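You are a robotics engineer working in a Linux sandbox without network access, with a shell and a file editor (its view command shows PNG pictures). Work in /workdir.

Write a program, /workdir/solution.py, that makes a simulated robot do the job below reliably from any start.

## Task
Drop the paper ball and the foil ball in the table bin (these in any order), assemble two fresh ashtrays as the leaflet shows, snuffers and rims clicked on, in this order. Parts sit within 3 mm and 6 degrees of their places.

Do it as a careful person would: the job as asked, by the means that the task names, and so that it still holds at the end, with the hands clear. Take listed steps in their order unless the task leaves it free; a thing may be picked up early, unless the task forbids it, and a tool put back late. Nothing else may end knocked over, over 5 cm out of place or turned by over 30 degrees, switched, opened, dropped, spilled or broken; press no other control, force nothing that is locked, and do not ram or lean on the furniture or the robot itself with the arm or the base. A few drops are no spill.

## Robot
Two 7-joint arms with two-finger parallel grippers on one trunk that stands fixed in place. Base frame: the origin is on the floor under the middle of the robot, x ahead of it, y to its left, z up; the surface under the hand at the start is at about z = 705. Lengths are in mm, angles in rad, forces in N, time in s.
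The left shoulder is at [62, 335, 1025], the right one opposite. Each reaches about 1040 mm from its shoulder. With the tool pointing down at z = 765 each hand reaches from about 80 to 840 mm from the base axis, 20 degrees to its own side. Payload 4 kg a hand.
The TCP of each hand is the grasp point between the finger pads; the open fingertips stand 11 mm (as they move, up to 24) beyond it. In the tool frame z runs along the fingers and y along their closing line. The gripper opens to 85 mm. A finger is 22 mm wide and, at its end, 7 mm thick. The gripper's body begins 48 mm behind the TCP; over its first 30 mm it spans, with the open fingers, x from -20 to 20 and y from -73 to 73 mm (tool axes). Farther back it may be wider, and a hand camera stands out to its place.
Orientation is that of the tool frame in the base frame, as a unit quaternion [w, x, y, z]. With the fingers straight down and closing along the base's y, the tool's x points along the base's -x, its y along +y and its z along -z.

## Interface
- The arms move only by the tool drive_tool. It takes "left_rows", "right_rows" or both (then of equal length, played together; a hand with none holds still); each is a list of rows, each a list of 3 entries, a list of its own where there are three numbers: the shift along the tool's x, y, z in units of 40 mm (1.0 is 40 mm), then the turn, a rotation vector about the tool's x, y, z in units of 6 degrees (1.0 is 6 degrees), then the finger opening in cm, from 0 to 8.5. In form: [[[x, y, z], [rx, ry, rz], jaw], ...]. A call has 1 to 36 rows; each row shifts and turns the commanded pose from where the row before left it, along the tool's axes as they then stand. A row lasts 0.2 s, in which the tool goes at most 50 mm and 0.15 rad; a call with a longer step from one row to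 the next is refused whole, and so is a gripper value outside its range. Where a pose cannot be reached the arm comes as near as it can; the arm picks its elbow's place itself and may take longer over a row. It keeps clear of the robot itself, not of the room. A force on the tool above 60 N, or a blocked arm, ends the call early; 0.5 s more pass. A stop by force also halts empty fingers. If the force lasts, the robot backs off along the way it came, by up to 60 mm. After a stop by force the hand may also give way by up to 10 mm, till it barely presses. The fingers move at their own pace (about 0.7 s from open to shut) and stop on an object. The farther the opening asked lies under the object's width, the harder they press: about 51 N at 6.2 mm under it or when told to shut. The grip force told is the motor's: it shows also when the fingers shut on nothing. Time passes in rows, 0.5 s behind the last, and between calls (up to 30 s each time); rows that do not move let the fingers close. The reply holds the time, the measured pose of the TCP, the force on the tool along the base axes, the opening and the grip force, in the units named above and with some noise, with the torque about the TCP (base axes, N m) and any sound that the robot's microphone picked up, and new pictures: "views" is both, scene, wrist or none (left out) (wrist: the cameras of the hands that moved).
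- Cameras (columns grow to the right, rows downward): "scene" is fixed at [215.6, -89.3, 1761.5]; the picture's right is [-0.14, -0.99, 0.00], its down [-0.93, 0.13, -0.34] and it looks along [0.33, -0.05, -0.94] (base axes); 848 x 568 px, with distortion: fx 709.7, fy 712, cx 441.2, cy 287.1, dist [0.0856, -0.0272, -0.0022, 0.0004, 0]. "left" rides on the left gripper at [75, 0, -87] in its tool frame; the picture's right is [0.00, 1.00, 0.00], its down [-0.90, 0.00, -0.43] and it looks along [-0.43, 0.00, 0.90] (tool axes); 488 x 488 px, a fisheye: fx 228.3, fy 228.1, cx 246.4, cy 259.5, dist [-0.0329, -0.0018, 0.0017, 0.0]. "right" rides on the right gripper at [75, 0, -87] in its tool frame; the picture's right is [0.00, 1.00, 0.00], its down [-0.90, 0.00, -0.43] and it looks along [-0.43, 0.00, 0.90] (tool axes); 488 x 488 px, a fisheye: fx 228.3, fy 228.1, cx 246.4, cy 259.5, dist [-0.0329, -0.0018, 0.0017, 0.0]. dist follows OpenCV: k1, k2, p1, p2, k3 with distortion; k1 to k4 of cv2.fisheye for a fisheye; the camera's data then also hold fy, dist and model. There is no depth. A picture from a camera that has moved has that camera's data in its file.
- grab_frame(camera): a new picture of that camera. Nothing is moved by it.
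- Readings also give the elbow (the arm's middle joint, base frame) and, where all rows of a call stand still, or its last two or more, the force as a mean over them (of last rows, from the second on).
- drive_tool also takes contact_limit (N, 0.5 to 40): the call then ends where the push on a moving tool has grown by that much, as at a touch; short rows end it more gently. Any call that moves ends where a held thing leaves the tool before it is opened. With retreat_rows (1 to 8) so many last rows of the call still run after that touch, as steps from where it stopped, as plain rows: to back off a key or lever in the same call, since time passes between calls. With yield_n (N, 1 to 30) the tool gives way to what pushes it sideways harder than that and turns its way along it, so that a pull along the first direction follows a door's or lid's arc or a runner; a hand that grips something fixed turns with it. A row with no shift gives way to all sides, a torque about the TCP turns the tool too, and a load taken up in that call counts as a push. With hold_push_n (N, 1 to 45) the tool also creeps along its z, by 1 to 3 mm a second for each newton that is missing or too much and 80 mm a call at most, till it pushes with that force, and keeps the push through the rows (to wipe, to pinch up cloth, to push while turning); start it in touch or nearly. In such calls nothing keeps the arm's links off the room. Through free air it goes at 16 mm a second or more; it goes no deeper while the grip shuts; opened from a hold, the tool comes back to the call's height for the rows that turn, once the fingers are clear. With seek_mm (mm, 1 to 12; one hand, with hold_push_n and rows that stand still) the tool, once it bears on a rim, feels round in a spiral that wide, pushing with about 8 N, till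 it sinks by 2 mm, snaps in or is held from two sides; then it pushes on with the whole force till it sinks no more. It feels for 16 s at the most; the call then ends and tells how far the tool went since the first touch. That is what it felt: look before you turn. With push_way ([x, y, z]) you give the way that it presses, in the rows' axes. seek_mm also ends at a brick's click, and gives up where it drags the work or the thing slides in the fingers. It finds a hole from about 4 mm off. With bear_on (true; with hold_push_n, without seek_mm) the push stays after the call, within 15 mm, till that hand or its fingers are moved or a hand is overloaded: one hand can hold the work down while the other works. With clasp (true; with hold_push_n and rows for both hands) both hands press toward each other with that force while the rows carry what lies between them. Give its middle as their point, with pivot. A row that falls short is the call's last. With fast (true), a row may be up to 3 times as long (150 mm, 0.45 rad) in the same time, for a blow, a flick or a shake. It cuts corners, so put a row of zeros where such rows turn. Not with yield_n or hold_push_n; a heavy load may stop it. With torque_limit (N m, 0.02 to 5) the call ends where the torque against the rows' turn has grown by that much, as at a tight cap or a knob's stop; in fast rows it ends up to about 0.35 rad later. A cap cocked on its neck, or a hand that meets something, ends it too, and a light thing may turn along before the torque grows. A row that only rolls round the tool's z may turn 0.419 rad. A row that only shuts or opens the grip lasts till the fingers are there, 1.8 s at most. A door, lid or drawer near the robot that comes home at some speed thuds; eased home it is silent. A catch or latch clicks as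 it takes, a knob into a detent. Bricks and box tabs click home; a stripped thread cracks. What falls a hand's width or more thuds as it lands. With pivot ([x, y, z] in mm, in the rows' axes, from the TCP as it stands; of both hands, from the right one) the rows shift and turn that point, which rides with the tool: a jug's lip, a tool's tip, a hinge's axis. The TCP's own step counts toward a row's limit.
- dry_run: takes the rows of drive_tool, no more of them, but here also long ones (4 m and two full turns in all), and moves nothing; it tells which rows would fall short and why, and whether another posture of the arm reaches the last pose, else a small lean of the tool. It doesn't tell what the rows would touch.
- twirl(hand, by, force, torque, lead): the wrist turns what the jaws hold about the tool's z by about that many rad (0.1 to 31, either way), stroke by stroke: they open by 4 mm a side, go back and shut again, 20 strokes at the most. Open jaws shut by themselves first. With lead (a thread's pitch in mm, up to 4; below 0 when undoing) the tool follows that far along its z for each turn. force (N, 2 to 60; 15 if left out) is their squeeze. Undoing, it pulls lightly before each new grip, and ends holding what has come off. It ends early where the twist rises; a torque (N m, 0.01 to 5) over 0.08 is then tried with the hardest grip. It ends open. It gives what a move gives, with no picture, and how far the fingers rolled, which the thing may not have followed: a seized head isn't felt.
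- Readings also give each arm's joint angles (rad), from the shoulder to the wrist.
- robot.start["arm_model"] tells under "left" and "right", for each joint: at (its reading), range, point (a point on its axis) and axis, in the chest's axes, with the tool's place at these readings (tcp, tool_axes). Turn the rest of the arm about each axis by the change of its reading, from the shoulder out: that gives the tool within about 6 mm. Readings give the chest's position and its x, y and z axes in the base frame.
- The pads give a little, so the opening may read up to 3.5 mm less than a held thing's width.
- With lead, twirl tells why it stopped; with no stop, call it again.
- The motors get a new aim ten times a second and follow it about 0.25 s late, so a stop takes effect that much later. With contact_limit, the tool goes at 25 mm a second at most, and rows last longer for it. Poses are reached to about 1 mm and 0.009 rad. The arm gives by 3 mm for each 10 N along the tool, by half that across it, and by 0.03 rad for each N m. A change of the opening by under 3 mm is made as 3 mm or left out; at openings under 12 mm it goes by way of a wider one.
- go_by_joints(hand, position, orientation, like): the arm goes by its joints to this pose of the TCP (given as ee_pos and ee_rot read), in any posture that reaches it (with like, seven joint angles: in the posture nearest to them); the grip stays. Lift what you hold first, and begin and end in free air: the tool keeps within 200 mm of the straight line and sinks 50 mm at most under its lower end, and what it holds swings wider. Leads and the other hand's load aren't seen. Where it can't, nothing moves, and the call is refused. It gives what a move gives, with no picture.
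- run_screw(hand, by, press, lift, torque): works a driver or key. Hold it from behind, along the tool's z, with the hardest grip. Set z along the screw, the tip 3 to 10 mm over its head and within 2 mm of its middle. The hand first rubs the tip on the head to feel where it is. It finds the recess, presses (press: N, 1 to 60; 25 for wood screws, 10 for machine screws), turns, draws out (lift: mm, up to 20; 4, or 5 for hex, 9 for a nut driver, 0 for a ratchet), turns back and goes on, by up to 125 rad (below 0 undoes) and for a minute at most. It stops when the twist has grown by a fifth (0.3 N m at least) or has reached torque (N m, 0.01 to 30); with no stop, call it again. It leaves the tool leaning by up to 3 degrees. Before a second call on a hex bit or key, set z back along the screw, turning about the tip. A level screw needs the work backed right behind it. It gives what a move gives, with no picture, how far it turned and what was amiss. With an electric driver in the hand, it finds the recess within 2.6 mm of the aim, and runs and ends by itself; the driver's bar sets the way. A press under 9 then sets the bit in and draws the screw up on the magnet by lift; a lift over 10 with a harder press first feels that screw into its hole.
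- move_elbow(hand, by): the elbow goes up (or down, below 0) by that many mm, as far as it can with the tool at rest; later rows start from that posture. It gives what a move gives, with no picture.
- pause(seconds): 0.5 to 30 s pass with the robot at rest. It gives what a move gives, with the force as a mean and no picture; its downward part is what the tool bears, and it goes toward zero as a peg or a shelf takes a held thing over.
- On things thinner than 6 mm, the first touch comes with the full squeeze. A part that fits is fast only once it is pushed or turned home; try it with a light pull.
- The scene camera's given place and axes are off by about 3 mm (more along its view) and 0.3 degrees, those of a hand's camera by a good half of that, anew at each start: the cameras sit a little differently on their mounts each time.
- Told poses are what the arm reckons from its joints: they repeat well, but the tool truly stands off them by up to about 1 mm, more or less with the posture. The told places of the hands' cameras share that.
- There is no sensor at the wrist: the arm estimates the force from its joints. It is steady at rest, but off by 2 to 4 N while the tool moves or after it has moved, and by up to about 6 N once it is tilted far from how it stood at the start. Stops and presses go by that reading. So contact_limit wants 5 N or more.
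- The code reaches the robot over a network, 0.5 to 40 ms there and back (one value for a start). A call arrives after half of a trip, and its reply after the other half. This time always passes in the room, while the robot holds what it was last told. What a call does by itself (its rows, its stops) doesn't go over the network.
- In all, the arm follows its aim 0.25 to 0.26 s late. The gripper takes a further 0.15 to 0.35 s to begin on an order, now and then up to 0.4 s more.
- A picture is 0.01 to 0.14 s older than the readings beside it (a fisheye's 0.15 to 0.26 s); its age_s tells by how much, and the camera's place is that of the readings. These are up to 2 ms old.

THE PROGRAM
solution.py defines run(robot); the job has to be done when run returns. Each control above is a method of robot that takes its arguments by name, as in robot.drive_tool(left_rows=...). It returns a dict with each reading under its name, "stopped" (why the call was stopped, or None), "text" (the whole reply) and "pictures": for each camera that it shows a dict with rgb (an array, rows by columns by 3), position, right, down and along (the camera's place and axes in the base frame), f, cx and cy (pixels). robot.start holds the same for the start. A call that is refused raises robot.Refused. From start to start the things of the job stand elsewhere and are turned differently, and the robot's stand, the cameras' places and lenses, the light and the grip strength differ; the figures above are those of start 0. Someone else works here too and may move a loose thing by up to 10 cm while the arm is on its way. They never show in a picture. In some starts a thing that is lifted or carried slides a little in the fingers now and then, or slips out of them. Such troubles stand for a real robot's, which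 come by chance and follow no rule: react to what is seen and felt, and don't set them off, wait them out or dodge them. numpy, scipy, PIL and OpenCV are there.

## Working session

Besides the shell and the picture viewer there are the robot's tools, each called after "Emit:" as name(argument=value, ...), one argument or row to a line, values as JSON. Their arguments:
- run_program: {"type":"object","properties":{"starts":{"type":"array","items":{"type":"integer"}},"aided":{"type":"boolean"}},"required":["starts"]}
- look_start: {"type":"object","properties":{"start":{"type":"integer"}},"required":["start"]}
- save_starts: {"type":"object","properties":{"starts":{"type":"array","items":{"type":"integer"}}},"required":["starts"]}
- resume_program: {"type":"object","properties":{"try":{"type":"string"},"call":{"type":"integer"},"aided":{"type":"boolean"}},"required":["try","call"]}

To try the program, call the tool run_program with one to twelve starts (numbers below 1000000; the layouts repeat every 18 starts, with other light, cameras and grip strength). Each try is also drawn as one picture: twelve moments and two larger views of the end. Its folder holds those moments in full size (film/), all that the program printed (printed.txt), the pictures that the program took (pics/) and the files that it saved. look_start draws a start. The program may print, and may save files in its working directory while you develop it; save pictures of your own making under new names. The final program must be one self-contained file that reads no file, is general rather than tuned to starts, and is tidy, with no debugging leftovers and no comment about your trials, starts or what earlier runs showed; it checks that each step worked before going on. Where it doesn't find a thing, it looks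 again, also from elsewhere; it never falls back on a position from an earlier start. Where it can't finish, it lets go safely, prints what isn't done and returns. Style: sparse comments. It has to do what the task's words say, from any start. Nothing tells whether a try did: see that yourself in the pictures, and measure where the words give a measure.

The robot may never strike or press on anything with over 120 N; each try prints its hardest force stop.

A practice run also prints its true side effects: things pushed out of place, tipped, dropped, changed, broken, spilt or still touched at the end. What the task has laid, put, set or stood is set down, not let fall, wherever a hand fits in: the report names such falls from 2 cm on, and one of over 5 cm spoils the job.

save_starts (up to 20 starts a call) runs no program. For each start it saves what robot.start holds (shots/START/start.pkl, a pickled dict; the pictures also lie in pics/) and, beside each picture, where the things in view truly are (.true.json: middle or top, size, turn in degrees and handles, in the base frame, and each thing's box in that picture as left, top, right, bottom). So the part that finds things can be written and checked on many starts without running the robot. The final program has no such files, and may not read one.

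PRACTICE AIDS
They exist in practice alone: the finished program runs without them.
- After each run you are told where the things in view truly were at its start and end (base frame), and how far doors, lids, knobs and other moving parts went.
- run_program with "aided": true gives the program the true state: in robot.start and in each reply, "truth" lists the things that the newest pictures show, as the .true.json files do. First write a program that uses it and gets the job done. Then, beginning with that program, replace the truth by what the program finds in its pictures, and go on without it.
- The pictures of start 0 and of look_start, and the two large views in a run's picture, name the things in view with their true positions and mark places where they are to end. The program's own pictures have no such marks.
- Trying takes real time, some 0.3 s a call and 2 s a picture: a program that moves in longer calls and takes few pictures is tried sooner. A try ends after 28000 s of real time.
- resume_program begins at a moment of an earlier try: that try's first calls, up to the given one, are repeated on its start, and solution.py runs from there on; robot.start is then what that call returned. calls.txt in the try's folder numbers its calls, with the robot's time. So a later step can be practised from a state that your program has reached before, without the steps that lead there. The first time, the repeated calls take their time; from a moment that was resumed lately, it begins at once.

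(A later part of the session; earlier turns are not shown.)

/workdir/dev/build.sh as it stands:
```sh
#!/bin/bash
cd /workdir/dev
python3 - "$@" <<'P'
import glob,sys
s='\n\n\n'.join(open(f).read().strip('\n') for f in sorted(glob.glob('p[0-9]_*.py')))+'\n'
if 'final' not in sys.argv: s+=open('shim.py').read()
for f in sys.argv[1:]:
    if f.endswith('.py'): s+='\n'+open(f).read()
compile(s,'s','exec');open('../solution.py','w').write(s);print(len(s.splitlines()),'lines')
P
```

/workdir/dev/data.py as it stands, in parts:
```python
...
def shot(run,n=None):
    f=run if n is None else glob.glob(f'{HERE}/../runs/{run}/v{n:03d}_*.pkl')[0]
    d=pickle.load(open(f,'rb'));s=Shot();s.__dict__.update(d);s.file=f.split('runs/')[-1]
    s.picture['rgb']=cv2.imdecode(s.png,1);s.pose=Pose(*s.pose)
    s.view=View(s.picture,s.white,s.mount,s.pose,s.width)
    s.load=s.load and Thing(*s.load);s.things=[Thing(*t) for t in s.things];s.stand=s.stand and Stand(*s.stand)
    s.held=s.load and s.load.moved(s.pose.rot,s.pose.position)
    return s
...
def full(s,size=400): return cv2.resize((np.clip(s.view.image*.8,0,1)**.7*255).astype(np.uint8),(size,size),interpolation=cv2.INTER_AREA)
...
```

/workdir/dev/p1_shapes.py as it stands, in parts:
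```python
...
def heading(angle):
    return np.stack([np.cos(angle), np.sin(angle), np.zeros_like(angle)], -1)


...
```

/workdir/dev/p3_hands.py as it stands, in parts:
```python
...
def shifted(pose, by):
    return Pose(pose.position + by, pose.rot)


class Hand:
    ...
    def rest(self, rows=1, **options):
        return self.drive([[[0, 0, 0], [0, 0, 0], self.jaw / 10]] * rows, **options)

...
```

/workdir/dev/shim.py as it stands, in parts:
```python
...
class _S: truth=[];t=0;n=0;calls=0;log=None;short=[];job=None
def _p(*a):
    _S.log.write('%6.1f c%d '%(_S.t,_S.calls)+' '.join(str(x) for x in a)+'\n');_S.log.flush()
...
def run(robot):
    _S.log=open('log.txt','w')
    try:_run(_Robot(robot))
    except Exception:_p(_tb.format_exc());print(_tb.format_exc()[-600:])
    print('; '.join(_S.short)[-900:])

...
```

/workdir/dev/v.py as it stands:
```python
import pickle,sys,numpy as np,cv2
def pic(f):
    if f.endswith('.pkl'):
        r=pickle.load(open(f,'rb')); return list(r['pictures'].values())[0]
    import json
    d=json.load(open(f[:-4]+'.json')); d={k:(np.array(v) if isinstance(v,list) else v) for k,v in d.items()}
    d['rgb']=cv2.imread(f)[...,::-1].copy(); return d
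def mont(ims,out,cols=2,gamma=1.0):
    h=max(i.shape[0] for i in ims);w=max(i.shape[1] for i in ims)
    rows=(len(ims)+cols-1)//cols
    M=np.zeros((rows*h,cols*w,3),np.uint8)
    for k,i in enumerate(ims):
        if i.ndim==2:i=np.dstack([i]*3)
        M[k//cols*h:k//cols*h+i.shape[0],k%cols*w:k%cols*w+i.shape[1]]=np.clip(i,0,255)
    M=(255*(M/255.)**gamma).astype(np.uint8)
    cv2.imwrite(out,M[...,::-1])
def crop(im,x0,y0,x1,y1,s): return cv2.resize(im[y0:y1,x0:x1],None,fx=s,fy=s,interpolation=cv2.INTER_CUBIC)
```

```bash
cd /workdir/runs; for f in 0{07,08,09,11}*/log.txt; do grep -B4 -A4 "MISHAP.*slipped" $f | grep -v "STOP\|choose\|narrow" | cut -c1-135 | sed "s/^/${f:0:3}_${f:9:2} /"; done | grep -v "^.* --$" | grep "grip\|MISHAP\|located\|HEARD\|look.*locate\|look.*place" | cut -c1-125 | head -90
```

```text
009_36  529.8 c345  grip 10.0 18.7 43.9
009_36  530.6 c346 MISHAP the snuffer slipped out
009_36  535.7 c351  look 65 locate left [514.9  87.7 890.3] yaw -20 twist 0.18 [ 0.5  0.6 -0.   1.9  0.   0.7 -0.2]
009_36  538.2 c354  look 66 locate left [537.5  54.5 891. ] yaw -20 twist 0.21 [ 0.6  0.7 -0.   1.7  0.   0.7 -0.2]
009_36  538.2 c354 located lying snuffer [537.9  51.6 719. ] tilt 90.0 sc 0.96 ERR [ 0.9 -0.4  5. ] true tilt 90 yaw -73.0
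009_44  269.9 c195 MISHAP the foil ball did not get into the bin
009_44  276.7 c200  look 50 locate right [ 596.2 -308.1  946.3] yaw 20 twist 0.33 [-0.4  0.7 -0.6  1.7  0.4  0.9 -0. ]
009_44  276.7 c200 located bin [ 597.3 -304.4  753.6] tilt 0.0 sc 0.54 ERR [-0.7 -0.4 -1.4] true tilt 0 yaw -90.0
009_44  280.3 c201 MISHAP the foil ball slipped out
009_44  285.9 c206  look 51 locate right [ 595.8 -307.6  912.2] yaw -10 twist -0.27 [-0.2  0.7 -0.4  1.7  0.4  0.8 -0.6]
009_44  288.8 c209  look 52 locate right [ 637.2 -343.2  957.2] yaw -0 twist 0.01 [-0.3  0.7 -0.5  1.6  0.4  1.  -0.3]
009_44  291.9 c212  look 53 locate right [ 537.  -343.   957.5] yaw 0 twist 0.02 [-0.4  0.5 -0.5  1.9  0.3  0.8 -0.3]
009_44  295.3 c215  look 54 locate right [ 416.8 -341.7  956.9] yaw 0 twist 0.02 [-0.5  0.3 -0.6  2.3  0.3  0.6 -0.3]
011_44  400.4 c280  grip 10.0 19.6 39.1
011_44  403.4 c282 MISHAP the snuffer slipped out
011_44  409.2 c287  look 53 locate left [337.1  31.1 888.8] yaw -60 twist -0.26 [ 0.6  0.5 -0.2  2.2  0.2  0.5  0. ]
011_44  411.6 c290  look 54 locate left [312.6  -5.1 887.1] yaw -60 twist -0.14 [ 0.7  0.5 -0.2  2.2  0.2  0.5 -0.1]
011_44  411.6 c290 located lying snuffer [316.2  -7.2 719. ] tilt 90.0 sc 1.00 ERR [ 1.2 -2.2  5. ] true tilt 90 yaw -93.0
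011_44  457.2 c319  grip 10.0 19.6 42.8
011_44  457.9 c320 MISHAP the lying snuffer slipped out
011_44  462.9 c325  look 60 locate left [449.9 205.2 888. ] yaw -10 twist 0.17 [ 0.4  0.5  0.   2.2 -0.   0.5 -0.1]
011_44  462.9 c325 located lying snuffer [442.1 203.8 719. ] tilt 90.0 sc 1.00 ERR [ 0.1 -0.2 -3. ] true tilt 90 yaw -90.0
011_52  476.1 c337  grip 10.0 20.0 50.0
011_52  478.6 c339 MISHAP the rim slipped out
011_52  484.3 c344  look 60 locate left [436.7 379.7 892.9] yaw -0 twist -0.16 [-0.1  0.5  0.1  2.3 -0.1  0.4  0.3]
011_52  487.0 c347  look 61 locate left [416.9 400.3 893.3] yaw -10 twist -0.44 [-0.2  0.4  0.1  2.3 -0.1  0.4  0.5]
011_52  487.0 c347 located rim [415.3 400.4 719.6] tilt 2.9 sc 1.02 ERR [-0.7  0.4 -0.4] true tilt 0 yaw 158.0
011_52  496.1 c355  grip 10.0 20.0 50.4
011_52  499.0 c357 MISHAP the rim slipped out
011_52  505.3 c362  look 63 locate left [484.3 307.3 893.4] yaw -20 twist -0.35 [ 0.   0.5  0.   2.1 -0.   0.5  0.4]
011_52  507.9 c365  look 64 locate left [467.5 336.8 893.4] yaw -10 twist -0.21 [-0.   0.5  0.1  2.2 -0.1  0.5  0.3]
011_52  507.9 c365 located rim [465.7 337.  719.7] tilt 2.6 sc 0.98 ERR [-1.3  0.  -0.3] true tilt 0 yaw 120.0sed: -e expression #1, char 12: unknown option to 's'
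```

```bash
cd /workdir/dev; cat > x_drop.py <<'E'
class _X: rng=None;n={}
_drive=Hand.drive
def _dr(h,rows,**o):
    if _X.rng is None:_X.rng=np.random.default_rng(int(h.robot.start['pictures']['left']['rgb'].sum()))
    f=_sys._getframe(1);names=[]
    while f:names.append(f.f_code.co_name);f=f.f_back
    if h.load and not o and len(rows)>5 and 'travel' in names and ('look_down' in names) and 'give_up' not in names:
        key=(h.side,h.load.kind)
        if key not in _X.n:
            _X.n[key]=1
            if _X.rng.random()<0.4:
                k=int(len(rows)*_X.rng.uniform(0.2,1.0))-2;k=max(k,0)
                _p('INJECT',key,k,len(rows));_S.short.append('%.0f DROP %s'%(_S.t,key[1]))
                rows=[[a,b,j if i<k else (h.width+6)/10] for i,(a,b,j) in enumerate(rows[:k+4])]
                _drive(h,rows);h.rest(3);return True
    return _drive(h,rows,**o)
Hand.drive=_dr
_li=lower_into
def lower_into(h,pose,part):
    if _X.rng.random()<0.3:
        d=1.8*heading(_X.rng.uniform(0,6.3));_p('OFFSET',d);pose=shifted(pose,d)
    t=_S.t;r=_li(h,pose,part)
    if _S.t-t>12:_S.short.append('%.0f lower %s %.0fs %s'%(t,h.load.kind,_S.t-t,r))
    return r
E
sed -i "s/print('; '.join(_S.short)\[-900:\])/print('; '.join(x for x in _S.short if 'snap' not in x and 'thud' not in x).replace('MISHAP the','M')[-700:])/" shim.py; ./build.sh x_drop.py
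```

```text
1541 lines
```

Emit:
run_program(
  starts=[54,55,58,59,63,64,69,66],
  aided=true,
)

```text
start 54: the program ran to its end; ended at 833 s after 617 calls; force stops 0; side effects: none; picture: runs/012_start54/film.png
truly, at the start (base frame, mm): paper ball middle [677.0, -50.0, 720.0], turned -92.0 degrees; table bin middle [683.0, -288.0, 755.0], turned -87.0 degrees; foil ball middle [643.0, -178.0, 716.0], turned -17.0 degrees; ashtray stand middle [493.0, -90.0, 716.0], turned -81.0 degrees; steel dish middle [436.0, 141.0, 730.0], turned -92.0 degrees; black liner middle [577.0, 154.0, 731.0], turned 0.0 degrees; steel grate middle [558.0, 269.0, 720.0], turned -92.0 degrees; steel dish middle [440.0, -302.0, 730.0], turned -90.0 degrees; black liner middle [558.0, -302.0, 731.0], turned -90.0 degrees; steel grate middle [558.0, -434.0, 720.0], turned -90.0 degrees; brass snuffer middle [515.0, 87.0, 722.0], turned 88.0 degrees; notched rim middle [443.0, 273.0, 720.0], turned 178.0 degrees; brass snuffer middle [517.0, -513.0, 714.0], turned -4.0 degrees; notched rim middle [443.0, -434.0, 720.0], turned 180.0 degrees; green parts board middle [496.0, 205.0, 709.0], turned -92.0 degrees; green parts board middle [498.0, -368.0, 709.0], turned -90.0 degrees
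truly, at the end (base frame, mm): paper ball middle [691.0, -254.0, 718.0], turned -146.0 degrees; table bin middle [683.0, -288.0, 755.0], turned -87.0 degrees; foil ball middle [672.0, -319.0, 721.0], turned -171.0 degrees; ashtray stand middle [493.0, -90.0, 716.0], turned -81.0 degrees; steel dish middle [485.0, -35.0, 738.0], turned -122.0 degrees; black liner middle [485.0, -36.0, 743.0], turned -41.0 degrees; steel grate middle [485.0, -36.0, 748.0], turned -81.0 degrees; steel dish middle [503.0, -145.0, 738.0], turned 40.0 degrees; black liner middle [504.0, -146.0, 743.0], turned -24.0 degrees; steel grate middle [504.0, -146.0, 748.0], turned -80.0 degrees; brass snuffer middle [485.0, -36.0, 764.0], turned 76.0 degrees; notched rim middle [485.0, -35.0, 757.0], turned 157.0 degrees; brass snuffer middle [504.0, -146.0, 764.0], turned -112.0 degrees; notched rim middle [503.0, -145.0, 757.0], turned -81.0 degrees; green parts board middle [496.0, 205.0, 709.0], turned -92.0 degrees; green parts board middle [498.0, -368.0, 709.0], turned -90.0 degrees
83 DROP foil ball; 88 M foil ball slipped out; 166 DROP paper ball; 171 M paper ball slipped out; 213 M paper ball is not where it was seen; 358 DROP liner; 361 M liner slipped out; 571 DROP snuffer; 574 M snuffer slipped out; 632 DROP snuffer; 635 M snuffer slipped out; 742 DROP rim; 746 M rim slipped out; 769 lower rim 44s True

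start 55: the program ran to its end; ended at 840 s after 605 calls; force stops 0; side effects: none; picture: runs/012_start55/film.png
truly, at the start (base frame, mm): paper ball middle [755.0, -70.0, 720.0], turned -76.0 degrees; table bin middle [726.0, -280.0, 755.0], turned -86.0 degrees; foil ball middle [748.0, -127.0, 720.0], turned 45.0 degrees; ashtray stand middle [581.0, -104.0, 716.0], turned -87.0 degrees; steel dish middle [493.0, 85.0, 730.0], turned -15.0 degrees; black liner middle [608.0, 102.0, 731.0], turned -90.0 degrees; steel grate middle [633.0, 252.0, 720.0], turned 44.0 degrees; steel dish middle [483.0, -297.0, 730.0], turned -91.0 degrees; black liner middle [601.0, -299.0, 731.0], turned -91.0 degrees; steel grate middle [599.0, -431.0, 720.0], turned -91.0 degrees; brass snuffer middle [534.0, 201.0, 722.0], turned -15.0 degrees; notched rim middle [483.0, 292.0, 719.0], turned 174.0 degrees; brass snuffer middle [544.0, -364.0, 722.0], turned 179.0 degrees; notched rim middle [452.0, -430.0, 720.0], turned -158.0 degrees; green parts board middle [548.0, 168.0, 709.0], turned -90.0 degrees; green parts board middle [540.0, -364.0, 709.0], turned -91.0 degrees
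truly, at the end (base frame, mm): table bin middle [726.0, -280.0, 755.0], turned -86.0 degrees; ashtray stand middle [581.0, -104.0, 716.0], turned -87.0 degrees; steel dish middle [579.0, -49.0, 738.0], turned -137.0 degrees; black liner middle [578.0, -50.0, 743.0], turned -123.0 degrees; steel grate middle [578.0, -50.0, 748.0], turned -87.0 degrees; steel dish middle [584.0, -160.0, 738.0], turned -52.0 degrees; black liner middle [585.0, -160.0, 743.0], turned -69.0 degrees; steel grate middle [584.0, -160.0, 748.0], turned -87.0 degrees; brass snuffer middle [578.0, -50.0, 764.0], turned -63.0 degrees; notched rim middle [579.0, -49.0, 757.0], turned 154.0 degrees; brass snuffer middle [585.0, -160.0, 764.0], turned 166.0 degrees; notched rim middle [584.0, -160.0, 757.0], turned -87.0 degrees; green parts board middle [548.0, 168.0, 709.0], turned -90.0 degrees; green parts board middle [540.0, -364.0, 709.0], turned -91.0 degrees; ashtray middle [748.0, -497.0, 724.0], turned -166.0 degrees; paper scrap middle [754.0, -487.0, 715.0], its own corners [[761.0, -467.0, 717.0], [733.0, -483.0, 709.0], [748.0, -505.0, 710.0], [771.0, -488.0, 710.0]], 100% lying open
83 DROP foil ball; 88 M foil ball slipped out; 143 DROP paper ball; 147 M paper ball slipped out; 266 DROP liner; 269 M liner slipped out; 319 DROP liner; 322 M liner slipped out; 374 DROP grate; 377 M grate slipped out; 433 DROP grate; 437 M grate slipped out; 491 DROP snuffer; 494 M snuffer slipped out; 538 upside; 698 lower rim 22s True; 753 DROP rim; 756 M rim slipped out; 780 lower rim 40s True

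start 58: the program ran to its end; ended at 643 s after 485 calls; force stops 0; side effects: none; picture: runs/012_start58/film.png
truly, at the start (base frame, mm): paper ball middle [744.0, 41.0, 720.0], turned -90.0 degrees; table bin middle [732.0, -162.0, 755.0], turned -91.0 degrees; foil ball middle [739.0, -30.0, 720.0], turned 25.0 degrees; ashtray stand middle [581.0, 8.0, 716.0], turned -93.0 degrees; steel dish middle [478.0, 212.0, 730.0], turned -90.0 degrees; black liner middle [624.0, 201.0, 731.0], turned -160.0 degrees; steel grate middle [648.0, 354.0, 719.0], turned -69.0 degrees; steel dish middle [490.0, -202.0, 730.0], turned -90.0 degrees; black liner middle [608.0, -202.0, 731.0], turned -90.0 degrees; steel grate middle [597.0, -390.0, 720.0], turned 85.0 degrees; brass snuffer middle [540.0, 278.0, 722.0], turned 180.0 degrees; notched rim middle [481.0, 344.0, 720.0], turned 180.0 degrees; brass snuffer middle [552.0, -268.0, 722.0], turned 180.0 degrees; notched rim middle [469.0, -372.0, 719.0], turned -180.0 degrees; green parts board middle [536.0, 278.0, 709.0], turned -90.0 degrees; green parts board middle [548.0, -268.0, 709.0], turned -90.0 degrees
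truly, at the end (base frame, mm): paper ball middle [727.0, -178.0, 718.0], turned 42.0 degrees; table bin middle [732.0, -162.0, 755.0], turned -91.0 degrees; foil ball middle [755.0, -181.0, 720.0], turned 169.0 degrees; ashtray stand middle [581.0, 8.0, 716.0], turned -93.0 degrees; steel dish middle [584.0, 63.0, 738.0], turned -130.0 degrees; black liner middle [585.0, 63.0, 743.0], turned 150.0 degrees; steel grate middle [585.0, 64.0, 748.0], turned -93.0 degrees; steel dish middle [579.0, -48.0, 738.0], turned -79.0 degrees; black liner middle [580.0, -48.0, 743.0], turned -54.0 degrees; steel grate middle [580.0, -48.0, 748.0], turned 87.0 degrees; brass snuffer middle [585.0, 63.0, 764.0], turned 130.0 degrees; notched rim middle [584.0, 63.0, 757.0], turned 146.0 degrees; brass snuffer middle [580.0, -48.0, 764.0], turned -148.0 degrees; notched rim middle [579.0, -48.0, 757.0], turned -91.0 degrees; green parts board middle [536.0, 278.0, 709.0], turned -90.0 degrees; green parts board middle [548.0, -268.0, 709.0], turned -90.0 degrees
116 DROP paper ball; 121 M paper ball slipped out; 180 DROP dish; 183 M dish slipped out; 229 M fingers do not get round the dish; 276 DROP liner; 281 M liner slipped out; 427 DROP snuffer; 430 M snuffer slipped out; 517 turn grate; 545 DROP rim; 548 M rim slipped out

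start 59: the program ran to its end; ended at 440 s after 256 calls; force stops 0; side effects: none; picture: runs/012_start59/film.png
truly, at the start (base frame, mm): paper ball middle [742.0, -91.0, 720.0], turned -90.0 degrees; table bin middle [734.0, -298.0, 755.0], turned -88.0 degrees; foil ball middle [756.0, -136.0, 720.0], turned 127.0 degrees; ashtray stand middle [573.0, -100.0, 716.0], turned -90.0 degrees; steel dish middle [490.0, 102.0, 730.0], turned -90.0 degrees; black liner middle [641.0, 121.0, 731.0], turned 162.0 degrees; steel grate middle [608.0, 290.0, 720.0], turned -5.0 degrees; steel dish middle [493.0, -315.0, 730.0], turned 20.0 degrees; black liner middle [617.0, -271.0, 731.0], turned 86.0 degrees; steel grate middle [608.0, -434.0, 720.0], turned -90.0 degrees; brass snuffer middle [461.0, 174.0, 722.0], turned -117.0 degrees; notched rim middle [489.0, 263.0, 720.0], turned -160.0 degrees; brass snuffer middle [633.0, -358.0, 722.0], turned -22.0 degrees; notched rim middle [462.0, -496.0, 718.0], turned -123.0 degrees; green parts board middle [548.0, -368.0, 709.0], turned -90.0 degrees; green parts board middle [548.0, 168.0, 709.0], turned -90.0 degrees
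truly, at the end (base frame, mm): paper ball middle [742.0, -91.0, 720.0], turned -90.0 degrees; table bin middle [747.0, -290.0, 755.0], turned -86.0 degrees; foil ball middle [701.0, -331.0, 716.0], turned 53.0 degrees; ashtray stand middle [573.0, -100.0, 716.0], turned -90.0 degrees; steel dish middle [490.0, 102.0, 730.0], turned -90.0 degrees; black liner middle [641.0, 121.0, 731.0], turned 162.0 degrees; steel grate middle [608.0, 290.0, 720.0], turned -5.0 degrees; steel dish middle [493.0, -315.0, 730.0], turned 20.0 degrees; black liner middle [617.0, -271.0, 731.0], turned 86.0 degrees; steel grate middle [608.0, -434.0, 720.0], turned -90.0 degrees; brass snuffer middle [461.0, 174.0, 722.0], turned -117.0 degrees; notched rim middle [489.0, 263.0, 720.0], turned -160.0 degrees; brass snuffer middle [633.0, -358.0, 722.0], turned -22.0 degrees; notched rim middle [462.0, -496.0, 718.0], turned -123.0 degrees; green parts board middle [548.0, 168.0, 709.0], turned -90.0 degrees; green parts board middle [548.0, -368.0, 709.0], turned -90.0 degrees
Stopped, as the foil ball is not where it was seen. Not done: the foil ball in the bin, the paper ball in the bin, the right dish, the left dish, the right liner, the left liner, the right grate, the left grate, the right snuffer, the left snuffer, the right rim, the left rim.
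e it was seen; 112 M foil ball is not where it was seen; 124 M foil ball is not where it was seen; 136 M foil ball is not where it was seen; 149 M foil ball is not where it was seen; 161 M foil ball is not where it was seen; 188 M foil ball was missed; 215 M foil ball was missed; 230 M foil ball is not where it was seen; 259 M foil ball is not where it was seen; 285 M foil ball was missed; 304 M foil ball is not where it was seen; 329 M foil ball slipped out; 346 M foil ball is not where it was seen; 360 M foil ball is not where it was seen; 373 M foil ball is not where it was seen; 386 M foil ball is not where it was seen; 414 M foil ball was missed; 430 M foil ball is not where it was seen

start 63: the program ran to its end; ended at 247 s after 171 calls; force stops 0; side effects: none; picture: runs/012_start63/film.png
truly, at the start (base frame, mm): paper ball middle [723.0, -37.0, 720.0], turned -79.0 degrees; table bin middle [738.0, -235.0, 755.0], turned -90.0 degrees; foil ball middle [718.0, -93.0, 720.0], turned 50.0 degrees; ashtray stand middle [572.0, -44.0, 716.0], turned -94.0 degrees; steel dish middle [482.0, 148.0, 730.0], turned -89.0 degrees; black liner middle [618.0, 166.0, 731.0], turned 18.0 degrees; steel grate middle [650.0, 314.0, 719.0], turned -37.0 degrees; steel dish middle [490.0, -252.0, 730.0], turned -90.0 degrees; black liner middle [624.0, -226.0, 731.0], turned -79.0 degrees; steel grate middle [608.0, -384.0, 720.0], turned -90.0 degrees; brass snuffer middle [492.0, 221.0, 722.0], turned -100.0 degrees; notched rim middle [483.0, 319.0, 720.0], turned -81.0 degrees; brass snuffer middle [626.0, -301.0, 722.0], turned 150.0 degrees; notched rim middle [493.0, -384.0, 720.0], turned 180.0 degrees; green parts board middle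 [548.0, -318.0, 709.0], turned -90.0 degrees; green parts board middle [539.0, 215.0, 709.0], turned -89.0 degrees
truly, at the end (base frame, mm): paper ball middle [629.0, -205.0, 728.0], turned -139.0 degrees; table bin middle [738.0, -235.0, 755.0], turned -90.0 degrees; foil ball middle [762.0, -222.0, 720.0], turned -159.0 degrees; ashtray stand middle [572.0, -44.0, 716.0], turned -94.0 degrees; steel dish middle [482.0, 148.0, 730.0], turned -89.0 degrees; black liner middle [618.0, 166.0, 731.0], turned 18.0 degrees; steel grate middle [650.0, 314.0, 719.0], turned -37.0 degrees; steel dish middle [490.0, -252.0, 730.0], turned -90.0 degrees; black liner middle [624.0, -228.0, 731.0], turned -80.0 degrees; steel grate middle [608.0, -384.0, 720.0], turned -90.0 degrees; brass snuffer middle [492.0, 221.0, 722.0], turned -100.0 degrees; notched rim middle [483.0, 319.0, 720.0], turned -81.0 degrees; brass snuffer middle [626.0, -301.0, 722.0], turned 150.0 degrees; notched rim middle [493.0, -384.0, 720.0], turned 180.0 degrees; green parts board middle [548.0, -318.0, 709.0], turned -90.0 degrees; green parts board middle [539.0, 215.0, 709.0], turned -89.0 degrees
Stopped, as the paper ball was not found. Not done: the paper ball in the bin, the right dish, the left dish, the right liner, the left liner, the right grate, the left grate, the right snuffer, the left snuffer, the right rim, the left rim.
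81 DROP foil ball; 85 M foil ball slipped out; 104 M fingers do not get round the foil ball; 163 DROP paper ball; 169 M paper ball slipped out

start 64: the program ran to its end; ended at 390 s after 276 calls; force stops 0; side effects: used dish was pushed out of place; picture: runs/012_start64/film.png
truly, at the start (base frame, mm): paper ball middle [738.0, 88.0, 720.0], turned -71.0 degrees; table bin middle [727.0, -145.0, 755.0], turned -90.0 degrees; foil ball middle [674.0, -41.0, 716.0], turned -80.0 degrees; ashtray stand middle [529.0, 44.0, 716.0], turned 52.0 degrees; steel dish middle [454.0, 265.0, 730.0], turned 95.0 degrees; black liner middle [604.0, 256.0, 731.0], turned -94.0 degrees; steel grate middle [614.0, 388.0, 720.0], turned -94.0 degrees; steel dish middle [490.0, -152.0, 730.0], turned -90.0 degrees; black liner middle [608.0, -152.0, 731.0], turned -90.0 degrees; steel grate middle [608.0, -284.0, 720.0], turned -90.0 degrees; brass snuffer middle [632.0, 468.0, 714.0], turned 0.0 degrees; notched rim middle [475.0, 433.0, 719.0], turned 109.0 degrees; brass snuffer middle [490.0, -230.0, 722.0], turned -38.0 degrees; notched rim middle [476.0, -312.0, 720.0], turned 103.0 degrees; green parts board middle [548.0, -218.0, 709.0], turned -90.0 degrees; green parts board middle [549.0, 327.0, 709.0], turned -94.0 degrees
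truly, at the end (base frame, mm): paper ball middle [606.0, -232.0, 733.0], turned 145.0 degrees; table bin middle [729.0, -146.0, 755.0], turned -90.0 degrees; foil ball middle [721.0, -176.0, 720.0], turned 117.0 degrees; ashtray stand middle [529.0, 44.0, 716.0], turned 52.0 degrees; steel dish middle [454.0, 265.0, 730.0], turned 95.0 degrees; black liner middle [604.0, 256.0, 731.0], turned -94.0 degrees; steel grate middle [614.0, 388.0, 720.0], turned -94.0 degrees; steel dish middle [490.0, -152.0, 730.0], turned -90.0 degrees; black liner middle [599.0, -138.0, 731.0], turned -90.0 degrees; steel grate middle [609.0, -287.0, 720.0], turned -90.0 degrees; brass snuffer middle [632.0, 468.0, 714.0], turned 0.0 degrees; notched rim middle [475.0, 433.0, 719.0], turned 109.0 degrees; brass snuffer middle [490.0, -230.0, 722.0], turned -38.0 degrees; notched rim middle [476.0, -312.0, 720.0], turned 103.0 degrees; green parts board middle [549.0, 327.0, 709.0], turned -94.0 degrees; green parts board middle [548.0, -218.0, 709.0], turned -90.0 degrees
Stopped, as the bin is not where it was seen. Not done: the paper ball in the bin, the right dish, the left dish, the right liner, the left liner, the right grate, the left grate, the right snuffer, the left snuffer, the right rim, the left rim.
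 bin; 174 M paper ball did not get into the bin; 185 M paper ball did not get into the bin; 198 M paper ball did not get into the bin; 211 M paper ball did not get into the bin; 226 M paper ball did not get into the bin; 238 M bin is not where it was seen; 248 M paper ball did not get into the bin; 259 M bin is not where it was seen; 278 M paper ball did not get into the bin; 290 M bin is not where it was seen; 305 M paper ball did not get into the bin; 316 M bin is not where it was seen; 325 M paper ball did not get into the bin; 336 M paper ball did not get into the bin; 347 M paper ball did not get into the bin; 361 M paper ball did not get into the bin; 373 M bin is not where it was seen

start 69: the program ran to its end; ended at 810 s after 573 calls; force stops 0; side effects: none; picture: runs/012_start69/film.png
truly, at the start (base frame, mm): paper ball middle [559.0, 10.0, 720.0], turned -101.0 degrees; table bin middle [574.0, -200.0, 755.0], turned -93.0 degrees; foil ball middle [647.0, 19.0, 716.0], turned 167.0 degrees; ashtray stand middle [400.0, 4.0, 716.0], turned -90.0 degrees; steel dish middle [340.0, 202.0, 730.0], turned -90.0 degrees; black liner middle [458.0, 202.0, 731.0], turned -90.0 degrees; steel grate middle [505.0, 314.0, 720.0], turned 160.0 degrees; steel dish middle [336.0, -190.0, 730.0], turned -91.0 degrees; black liner middle [454.0, -191.0, 731.0], turned -91.0 degrees; steel grate middle [452.0, -323.0, 720.0], turned -91.0 degrees; brass snuffer middle [437.0, 410.0, 714.0], turned -5.0 degrees; notched rim middle [328.0, 331.0, 720.0], turned -68.0 degrees; brass snuffer middle [368.0, -273.0, 722.0], turned -140.0 degrees; notched rim middle [316.0, -386.0, 718.0], turned -3.0 degrees; paper tissue middle [625.0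, 260.0, 706.0], its own corners [[709.0, 364.0, 706.0], [521.0, 344.0, 705.0], [541.0, 155.0, 706.0], [729.0, 175.0, 706.0]], 100% lying open; green parts board middle [398.0, 268.0, 709.0], turned -90.0 degrees
truly, at the end (base frame, mm): paper ball middle [558.0, -181.0, 718.0], turned -173.0 degrees; table bin middle [574.0, -200.0, 755.0], turned -93.0 degrees; foil ball middle [590.0, -177.0, 719.0], turned -107.0 degrees; ashtray stand middle [400.0, 4.0, 716.0], turned -90.0 degrees; steel dish middle [400.0, 59.0, 738.0], turned -131.0 degrees; black liner middle [401.0, 59.0, 743.0], turned -130.0 degrees; steel grate middle [401.0, 59.0, 748.0], turned 89.0 degrees; steel dish middle [401.0, -51.0, 738.0], turned -49.0 degrees; black liner middle [400.0, -52.0, 743.0], turned -41.0 degrees; steel grate middle [400.0, -52.0, 748.0], turned -91.0 degrees; brass snuffer middle [401.0, 59.0, 764.0], turned -160.0 degrees; notched rim middle [400.0, 59.0, 757.0], turned 152.0 degrees; brass snuffer middle [400.0, -52.0, 764.0], turned -85.0 degrees; notched rim middle [401.0, -51.0, 757.0], turned 30.0 degrees; green parts board middle [398.0, 268.0, 709.0], turned -90.0 degrees; green parts board middle [393.0, -256.0, 709.0], turned -91.0 degrees
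115 DROP paper ball; 118 M paper ball slipped out; 294 DROP grate; 298 M grate slipped out; 346 DROP grate; 350 M grate slipped out; 399 M snuffer was missed; 419 DROP snuffer; 423 M snuffer slipped out; 618 DROP snuffer; 622 M snuffer slipped out; 688 DROP rim; 692 M rim slipped out; 794 turn rim

start 66: the program ran to its end; ended at 225 s after 157 calls; force stops 0; side effects: none; picture: runs/012_start66/film.png
truly, at the start (base frame, mm): paper ball middle [577.0, 14.0, 720.0], turned -77.0 degrees; table bin middle [631.0, -167.0, 755.0], turned -86.0 degrees; foil ball middle [565.0, -34.0, 720.0], turned 19.0 degrees; ashtray stand middle [428.0, -5.0, 716.0], turned -90.0 degrees; steel dish middle [390.0, 202.0, 730.0], turned -90.0 degrees; black liner middle [532.0, 221.0, 731.0], turned -31.0 degrees; steel grate middle [546.0, 355.0, 720.0], turned 61.0 degrees; steel dish middle [379.0, -224.0, 730.0], turned -87.0 degrees; black liner middle [491.0, -201.0, 731.0], turned -165.0 degrees; steel grate middle [498.0, -393.0, 720.0], turned 2.0 degrees; brass snuffer middle [452.0, 268.0, 722.0], turned 180.0 degrees; notched rim middle [402.0, 370.0, 720.0], turned 27.0 degrees; brass snuffer middle [533.0, -273.0, 722.0], turned 12.0 degrees; notched rim middle [371.0, -400.0, 719.0], turned 4.0 degrees; green parts board middle [441.0, -287.0, 709.0], turned -87.0 degrees; green parts board middle [448.0, 268.0, 709.0], turned -90.0 degrees
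truly, at the end (base frame, mm): paper ball middle [577.0, 14.0, 720.0], turned -77.0 degrees; table bin middle [631.0, -167.0, 755.0], turned -86.0 degrees; foil ball middle [823.0, -277.0, 719.0], turned 23.0 degrees; ashtray stand middle [428.0, -5.0, 716.0], turned -90.0 degrees; steel dish middle [390.0, 202.0, 730.0], turned -90.0 degrees; black liner middle [532.0, 221.0, 731.0], turned -31.0 degrees; steel grate middle [546.0, 355.0, 720.0], turned 61.0 degrees; steel dish middle [379.0, -224.0, 730.0], turned -87.0 degrees; black liner middle [491.0, -201.0, 731.0], turned -165.0 degrees; steel grate middle [498.0, -393.0, 720.0], turned 2.0 degrees; brass snuffer middle [452.0, 268.0, 722.0], turned 180.0 degrees; notched rim middle [402.0, 370.0, 720.0], turned 27.0 degrees; brass snuffer middle [533.0, -273.0, 722.0], turned 12.0 degrees; notched rim middle [371.0, -400.0, 719.0], turned 4.0 degrees; green parts board middle [441.0, -287.0, 709.0], turned -87.0 degrees; green parts board middle [448.0, 268.0, 709.0], turned -90.0 degrees
Stopped, as the foil ball was not found. Not done: the foil ball in the bin, the paper ball in the bin, the right dish, the left dish, the right liner, the left liner, the right grate, the left grate, the right snuffer, the left snuffer, the right rim, the left rim.
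79 DROP foil ball; 84 M foil ball slipped out; 123 M foil ball slipped out
```

```bash
cd /workdir/runs; sed -n '/DONE right foil/,$p' 012_start64/log.txt | head -32 | cut -c1-150; echo; grep -A22 "INJECT" 012_start59/log.txt | cut -c1-150 | head -24; echo;  grep -A28 "INJECT" 012_start66/log.txt | cut -c1-130 | head -24; grep -A16 "^ 76[0-9].*seat" 012_start54/log.txt | cut -c1-130
```

```text
  94.6 c56 DONE right foil ball cpu 7 

  99.2 c59  look 16 locate right [739.1  89.6 895.4] yaw 20 twist -0.24 [ 0.5  1.2 -0.4  0.6  0.5  1.2 -0.4]
  99.2 c59 located paper ball [738.1  88.6 719. ] tilt 0.0 sc 0.59 ERR [ 0.1  0.6 -1. ] true tilt 0 yaw -71.0
  99.2 c59  choose pick_ball cost 13.6 [739.5  83.  740.9] [  9.1 -14.6   0.  -20. ]
  99.2 c59  choose pick_ball cost 9.1 [733.7  85.9 737.2] [  9.1 -14.6   0.   30. ]
 103.8 c64  look 17 pick_ball right [775.  107.2 900.5] yaw 30 twist -0.04 [ 0.4  1.3 -0.5  0.6  0.5  1.1 -0.2]
 105.7 c65  grip 35.0 35.2 0.1
 109.0 c66  feel False [733.8  85.9 735.6] left [ 0.1  0.  -1.6] F [-0.5 -0.8  0.8] None
 110.5 c67  grip 22.5 24.0 5.2
 112.1 c68  grip 19.3 22.0 13.1
 113.4 c69  grip 16.1 20.8 24.7
 114.3 c70 INJECT ('right', 'paper ball') 1 13
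 117.9 c72 MISHAP the paper ball slipped out
 123.5 c77  look 18 locate right [715.2   7.  893. ] yaw 30 twist 0.05 [ 0.3  1.1 -0.5  0.9  0.5  1.2 -0.2]
 126.0 c80  look 19 locate right [735.1  18.1 894. ] yaw 30 twist 0.04 [ 0.3  1.2 -0.5  0.7  0.5  1.3 -0.1]
 128.9 c83  look 20 locate right [690.  -46.3 957.7] yaw 30 twist 0.10 [ 0.2  0.9 -0.5  1.1  0.4  1.2 -0.2]
 132.2 c86  look 21 locate right [734.3  20.4 893.3] yaw 30 twist 0.04 [ 0.3  1.2 -0.5  0.7  0.5  1.3 -0.1]
 132.2 c86 located paper ball [733.3  10.4 719. ] tilt 0.0 sc 0.74 ERR [-1.7 -8.6  1. ] true tilt 146 yaw 98.0
 132.2 c86  choose pick_ball cost 47.8 [727.8   8.  736.5] [ 3.9 -7.6  0.  20. ]
 132.2 c86  choose pick_ball cost 52.6 [728.1   7.5 736.2] [ 3.9 -7.6  0.  30. ]
 137.4 c89  look 22 pick_ball right [786.9  27.5 891.5] yaw 20 twist -0.12 [ 0.4  1.3 -0.4  0.5  0.4  1.2 -0.2]
 139.2 c90  grip 46.0 46.4 0.1
 142.5 c91  feel False [727.6   8.8 735.5] left [-0.2  0.8 -1. ] F [-1.7 -0.7  0.7] None
 144.4 c92  grip 22.5 24.0 7.9
 146.5 c93  grip 19.3 22.4 15.9
 151.1 c97  look 23 locate right [ 727.8 -148.4  947.1] yaw 10 twist -0.11 [ 0.1  0.9 -0.5  1.1  0.4  1.2 -0.3]
 151.1 c97 located bin [ 728.7 -145.5  753.4] tilt 0.0 sc 0.56 ERR [ 1.7 -0.5 -1.6] true tilt 0 yaw -90.0
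 153.9 c100  look 24 bin_ball right [ 800.2 -133.3  938.1] yaw 10 twist -0.11 [ 0.2  1.2 -0.4  0.6  0.4  1.4 -0.2]
 153.9 c100 MISHAP the bin is not where it was seen
 158.5 c105  look 25 locate right [ 730.6 -145.4  947.3] yaw 10 twist -0.11 [ 0.1  1.  -0.5  1.   0.4  1.2 -0.3]
 158.5 c105 located bin [ 728.5 -145.5  753.4] tilt 0.0 sc 0.53 ERR [ 1.5 -0.5 -1.6] true tilt 0 yaw -90.0

  81.9 c44 INJECT ('right', 'foil ball') 7 10
  85.2 c45 HEARD thud {}
  86.8 c46 MISHAP the foil ball slipped out
  92.4 c51  look 13 locate right [ 662.  -324.9  891.1] yaw 10 twist 0.18 [-0.3  0.8 -0.5  1.5  0.4  0.9 -0.2]
  94.9 c54  look 14 locate right [ 684.7 -329.3  891.3] yaw 10 twist 0.18 [-0.3  0.9 -0.5  1.4  0.4  0.9 -0.1]
  94.9 c54 located foil ball [ 680.  -330.8  719. ] tilt 0.0 sc 1.02 ERR [-1.  -2.8  3. ] true tilt 108 yaw 96.0
  94.9 c54  choose pick_ball cost 29.5 [ 667.4 -333.2  735. ] [  0.1 -17.2   0.   20. ]
  94.9 c54  choose pick_ball cost 28.9 [ 667.4 -333.2  735. ] [  0.1 -17.2   0.   20. ]
 100.8 c57  look 15 pick_ball right [ 708.9 -308.3  895.2] yaw 20 twist 0.35 [-0.2  0.8 -0.4  1.6  0.6  0.5 -0.1]
 100.8 c57 MISHAP the foil ball is not where it was seen
 106.1 c62  look 16 locate right [ 680.  -330.6  890.7] yaw 10 twist 0.19 [-0.3  0.9 -0.4  1.4  0.4  0.9 -0.1]
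 106.1 c62 located foil ball [ 680.6 -330.9  719. ] tilt 0.0 sc 1.04 ERR [-0.4 -2.9  3. ] true tilt 108 yaw 96.0
 106.1 c62  choose pick_ball cost 36.5 [ 668.  -333.3  735. ] [  0.1 -17.2   0.   20. ]
 106.1 c62  choose pick_ball cost 38.3 [ 668.  -333.3  735. ] [  0.1 -17.2   0.   20. ]
 112.4 c65  look 17 pick_ball right [ 710.9 -309.4  895.4] yaw 20 twist 0.34 [-0.2  0.9 -0.4  1.6  0.6  0.5 -0.1]
 112.4 c65 MISHAP the foil ball is not where it was seen
 117.8 c70  look 18 locate right [ 681.1 -330.6  890.5] yaw 10 twist 0.19 [-0.3  0.9 -0.4  1.4  0.4  0.9 -0.1]
 117.8 c70 located foil ball [ 680.2 -329.1  719. ] tilt 0.0 sc 1.04 ERR [-0.8 -1.1  3. ] true tilt 108 yaw 96.0
 117.8 c70  choose pick_ball cost 47.2 [ 667.6 -331.6  734.9] [  0.2 -17.2   0.   20. ]
 117.8 c70  choose pick_ball cost 45.7 [ 667.6 -331.6  734.9] [  0.2 -17.2   0.   20. ]
 124.2 c73  look 19 pick_ball right [ 709.6 -306.8  895.3] yaw 20 twist 0.34 [-0.2  0.9 -0.4  1.6  0.6  0.5 -0.1]
 124.2 c73 MISHAP the foil ball is not where it was seen
 129.5 c78  look 20 locate right [ 680.  -329.5  891.3] yaw 10 twist 0.19 [-0.3  0.9 -0.4  1.4  0.4  0.9 -0.1]

  78.6 c44 INJECT ('right', 'foil ball') 2 9
  81.4 c45 HEARD thud {}
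  83.7 c46 MISHAP the foil ball slipped out
  88.7 c51  look 13 locate right [ 563.  -147.6  889.5] yaw 30 twist 0.20 [-0.1  0.8 -0.6  1.8  0.6  0.8 -0.3]
  91.3 c54  look 14 locate right [586.6 -95.8 954. ] yaw 30 twist 0.11 [ 0.   0.7 -0.6  1.6  0.5  1.  -0.3]
  94.5 c57  look 15 locate right [686.9 -96.  953.3] yaw 30 twist 0.17 [ 0.1  0.9 -0.6  1.2  0.5  1.2 -0.1]
  94.5 c57  choose look_down cost 123.5 [762.2 -79.9 875.7] [  8.1 -24.5   0.    0. ]
  99.7 c60  look 16 locate right [793.8 -93.8 984.2] yaw 0 twist -0.35 [ 0.1  0.9 -0.4  1.1  0.6  0.7 -0.7]
  99.7 c60 located foil ball [796.  -86.7 719. ] tilt 0.0 sc 0.95 ERR [-2.   3.3  4. ] true tilt 113 yaw 89.0
  99.7 c60  choose pick_ball cost 226.6 [780.9 -92.  733.4] [  8.3 -24.4   0.   20. ]
  99.7 c60  choose pick_ball cost 221.0 [780.7 -93.3 735. ] [  8.3 -24.4   0.   30. ]
 110.1 c65  look 17 pick_ball right [802.1 -71.  899.4] yaw 30 twist 0.20 [ 0.1  1.1 -0.5  1.1  0.7  0.6 -0.2]
 112.1 c66  grip 35.0 35.6 0.1
 115.4 c67  feel False [780.8 -93.6 735.3] left [ 0.1 -0.3  0.3] F [-0.1  0.6 -0.3] None
 117.1 c68  grip 22.5 25.2 16.7
 118.2 c69  grip 19.3 25.2 26.1
 123.1 c71 STOP stopped in row 16 (right hand): the held thing left the tool; the commanded pose is now the measured one
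 123.1 c71 HEARD thud {}
 123.1 c71 MISHAP the foil ball slipped out
 129.0 c76  look 18 locate right [ 555.3 -177.9  890.1] yaw 10 twist -0.15 [-0.   0.7 -0.5  1.8  0.5  0.7 -0.6]
 131.8 c79  look 19 locate right [ 585.9 -246.   954.1] yaw 10 twist 0.00 [-0.2  0.6 -0.6  1.7  0.4  0.9 -0.4]
 135.0 c82  look 20 locate right [ 686.3 -246.2  953.5] yaw 10 twist 0.03 [-0.2  0.8 -0.6  1.3  0.5  1.1 -0.3]
 138.5 c85  look 21 locate right [ 526.1 -272.5  889.6] yaw 10 twist 0.05 [-0.3  0.6 -0.5  2.   0.5  0.6 -0.4]
 141.4 c88  look 22 locate right [ 466. -246.  954.] yaw 10 twist -0.06 [-0.3  0.4 -0.6  2.1  0.4  0.7 -0.4]
 766.8 c570 seat [484.2 -35.3 721.2] [ 0.  -0.2  0.2] angle -80.8
 768.7 c571 OFFSET [-1.5 -1.1  0. ]
 774.3 c575  feel True [504.9  -6.5 784.1] left [ 0.1  0.3 13.6] F [0.  0.6 2.5] foot 755.7
 779.9 c579  feel True [506.5  -7.2 784. ] left [ 0.5 -0.4 13.5] F [ 1.2 -1.   3.3] foot 755.5
 785.3 c583  feel True [504.1  -5.9 784. ] left [-0.1 -0.1 13.5] F [ 0.8 -0.8  4.9] foot 755.7
 791.0 c587  feel True [504.2  -8.6 783.9] left [ 0.  -0.7 13.4] F [ 0.9 -0.7  2.5] foot 755.6
 796.5 c591  feel True [503.4  -6.5 784.1] left [-0.2  0.3 13.6] F [ 0.5 -0.5  2.7] foot 755.6
 802.2 c595  feel True [505.5  -8.5 784.2] left [ 0.1 -0.6 13.7] F [-0.3 -0.9  2.7] foot 755.9
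 807.5 c599  feel True [505.   -6.7 784. ] left [-0.4 -0.9 13.5] F [0.1 0.1 3.4] foot 755.6
 813.2 c603  feel True [506.8  -5.4 778.8] left [-0.2  1.4  8.3] F [0.1 0.  3.3] foot 750.4
 814.8 c604  grip 28.4 28.4 0.0
 818.9 c608  look 111 fit_part left [483.8 -36.2 901.5] yaw -40 twist 0.03 [ 0.6  0.7 -0.1  1.7  0.1  0.8 -0.1]
 818.9 c608 seated rim [484.4 -35.4 757.5] tilt 0.0 sc 0.70 ERR [-0.6  0.6 -0.5] true tilt 0 yaw 157.0
 818.9 c608 aligned True rim [484.4 -35.4 757.5] tilt 0.0 sc 0.70 yaw 36.7 ERR [-0.6  0.6 -0.5] true tilt 0 yaw 157.0
 818.9 c608  choose press cost 39.3 [484.4 -35.4 791. ] [ -0.   0.   0. -40.]
 824.5 c612  feel True [484.3 -35.9 783.3] left [-0.1 -0.5  8.3] F [ 0.4 -0.9  2.7] None
 825.8 c613  push 12 [484.6, -35.9, 782.8] [-2.3  1.2 12.2]
```

```bash
cd /workdir/dev; sed -n '/look 25 /,$p' ../runs/012_start64/log.txt | head -16 | cut -c1-150; grep -h "located bin" ../runs/01[12]*/log.txt | awk '{print $0}' | sed 's/.*sc //' | cut -c1-26 | sort | awk 'NR%3==0' | tr '\n' ';'; cat > t_a.py <<'E'
from data import *
ims=[full(shot('012_start64',23)),full(shot('012_start64',24)),full(shot('012_start59',14)),full(shot('012_start59',15)),full(shot('012_start66',16)),full(shot('012_start66',20))]
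mont(ims,'../view/b.png',3)
E
python3 t_a.py
```

```text
 158.5 c105  look 25 locate right [ 730.6 -145.4  947.3] yaw 10 twist -0.11 [ 0.1  1.  -0.5  1.   0.4  1.2 -0.3]
 158.5 c105 located bin [ 728.5 -145.5  753.4] tilt 0.0 sc 0.53 ERR [ 1.5 -0.5 -1.6] true tilt 0 yaw -90.0
 162.0 c108  look 26 bin_ball right [774.2 -90.8 937.5] yaw 50 twist 0.59 [ 0.1  1.2 -0.6  0.6  0.5  1.4  0.4]
 163.8 c109  feel True [ 725.1 -148.1  835.5] left [-0.6 -0.1 28.4] F [-2.1 -0.9 -0.5] foot 808.4
 163.8 c109 MISHAP the paper ball did not get into the bin
 168.7 c114  look 27 locate right [ 729.2 -145.9  948.5] yaw 10 twist -0.11 [ 0.1  0.9 -0.5  1.1  0.4  1.2 -0.3]
 168.7 c114 located bin [ 728.4 -145.7  753.4] tilt 0.0 sc 0.59 ERR [ 1.4 -0.7 -1.6] true tilt 0 yaw -90.0
 172.2 c117  look 28 bin_ball right [ 790.9 -181.9  937.5] yaw -30 twist -0.81 [ 0.2  1.1 -0.3  0.6  0.3  1.4 -0.9]
 173.9 c118  feel True [ 726.7 -142.7  835.6] left [ 1.1  0.6 28.5] F [-1.9  0.1  0.7] foot 808.5
 173.9 c118 MISHAP the paper ball did not get into the bin
 178.7 c123  look 29 locate right [ 729.1 -145.7  949. ] yaw 0 twist -0.31 [ 0.1  0.9 -0.4  1.   0.3  1.2 -0.5]
 178.7 c123 located bin [ 728.7 -145.7  753.4] tilt 0.0 sc 0.56 ERR [ 1.7 -0.7 -1.6] true tilt 0 yaw -90.0
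 183.4 c126  look 30 bin_ball right [728.3 -75.  937.4] yaw 90 twist 1.30 [ 0.1  1.2 -0.7  0.6  0.6  1.5  1.1]
 185.1 c127  feel True [ 728.5 -149.1  834.7] left [ 0.5  0.3 27.6] F [-0.2 -0.2 -1.4] foot 807.6
 185.1 c127 MISHAP the paper ball did not get into the bin
 191.4 c132  look 31 locate right [ 730.1 -145.   947.4] yaw 10 twist -0.12 [ 0.1  0.9 -0.4  1.   0.4  1.2 -0.3]
0.54 ERR [ 1.1 -0.5 -1.6] ;0.54 ERR [ 1.6 -0.7 -1.6] ;0.56 ERR [ 1.4 -0.3 -1.5] ;0.57 ERR [ 1.6 -0.8 -1.5] ;0.59 ERR [ 1.4 -0.7 -1.6] ;0.61 ERR [ 1.7 -0.6 -1.7] ;0.83 ERR [-0.5 -0.2 -1.9] ;0.90 ERR [ 0.7 -0.5 -1.8] ;0.93 ERR [-0.2 -1.  -1.9] ;0.94 ERR [-2.1 -0.3 -1.6] ;0.96 ERR [ 0.4 -0.4 -1.4] ;0.96 ERR [ 0.8  0.7 -1.5] ;0.97 ERR [-0.6 -0.5 -1.6] ;0.98 ERR [-0.8  1.1 -1.7] ;0.99 ERR [ 1.1 -0.9 -1.1] ;0.99 ERR [-1.7 -0.3 -1.5] ;1.00 ERR [ 0.6  2.1 -1.1] ;
```

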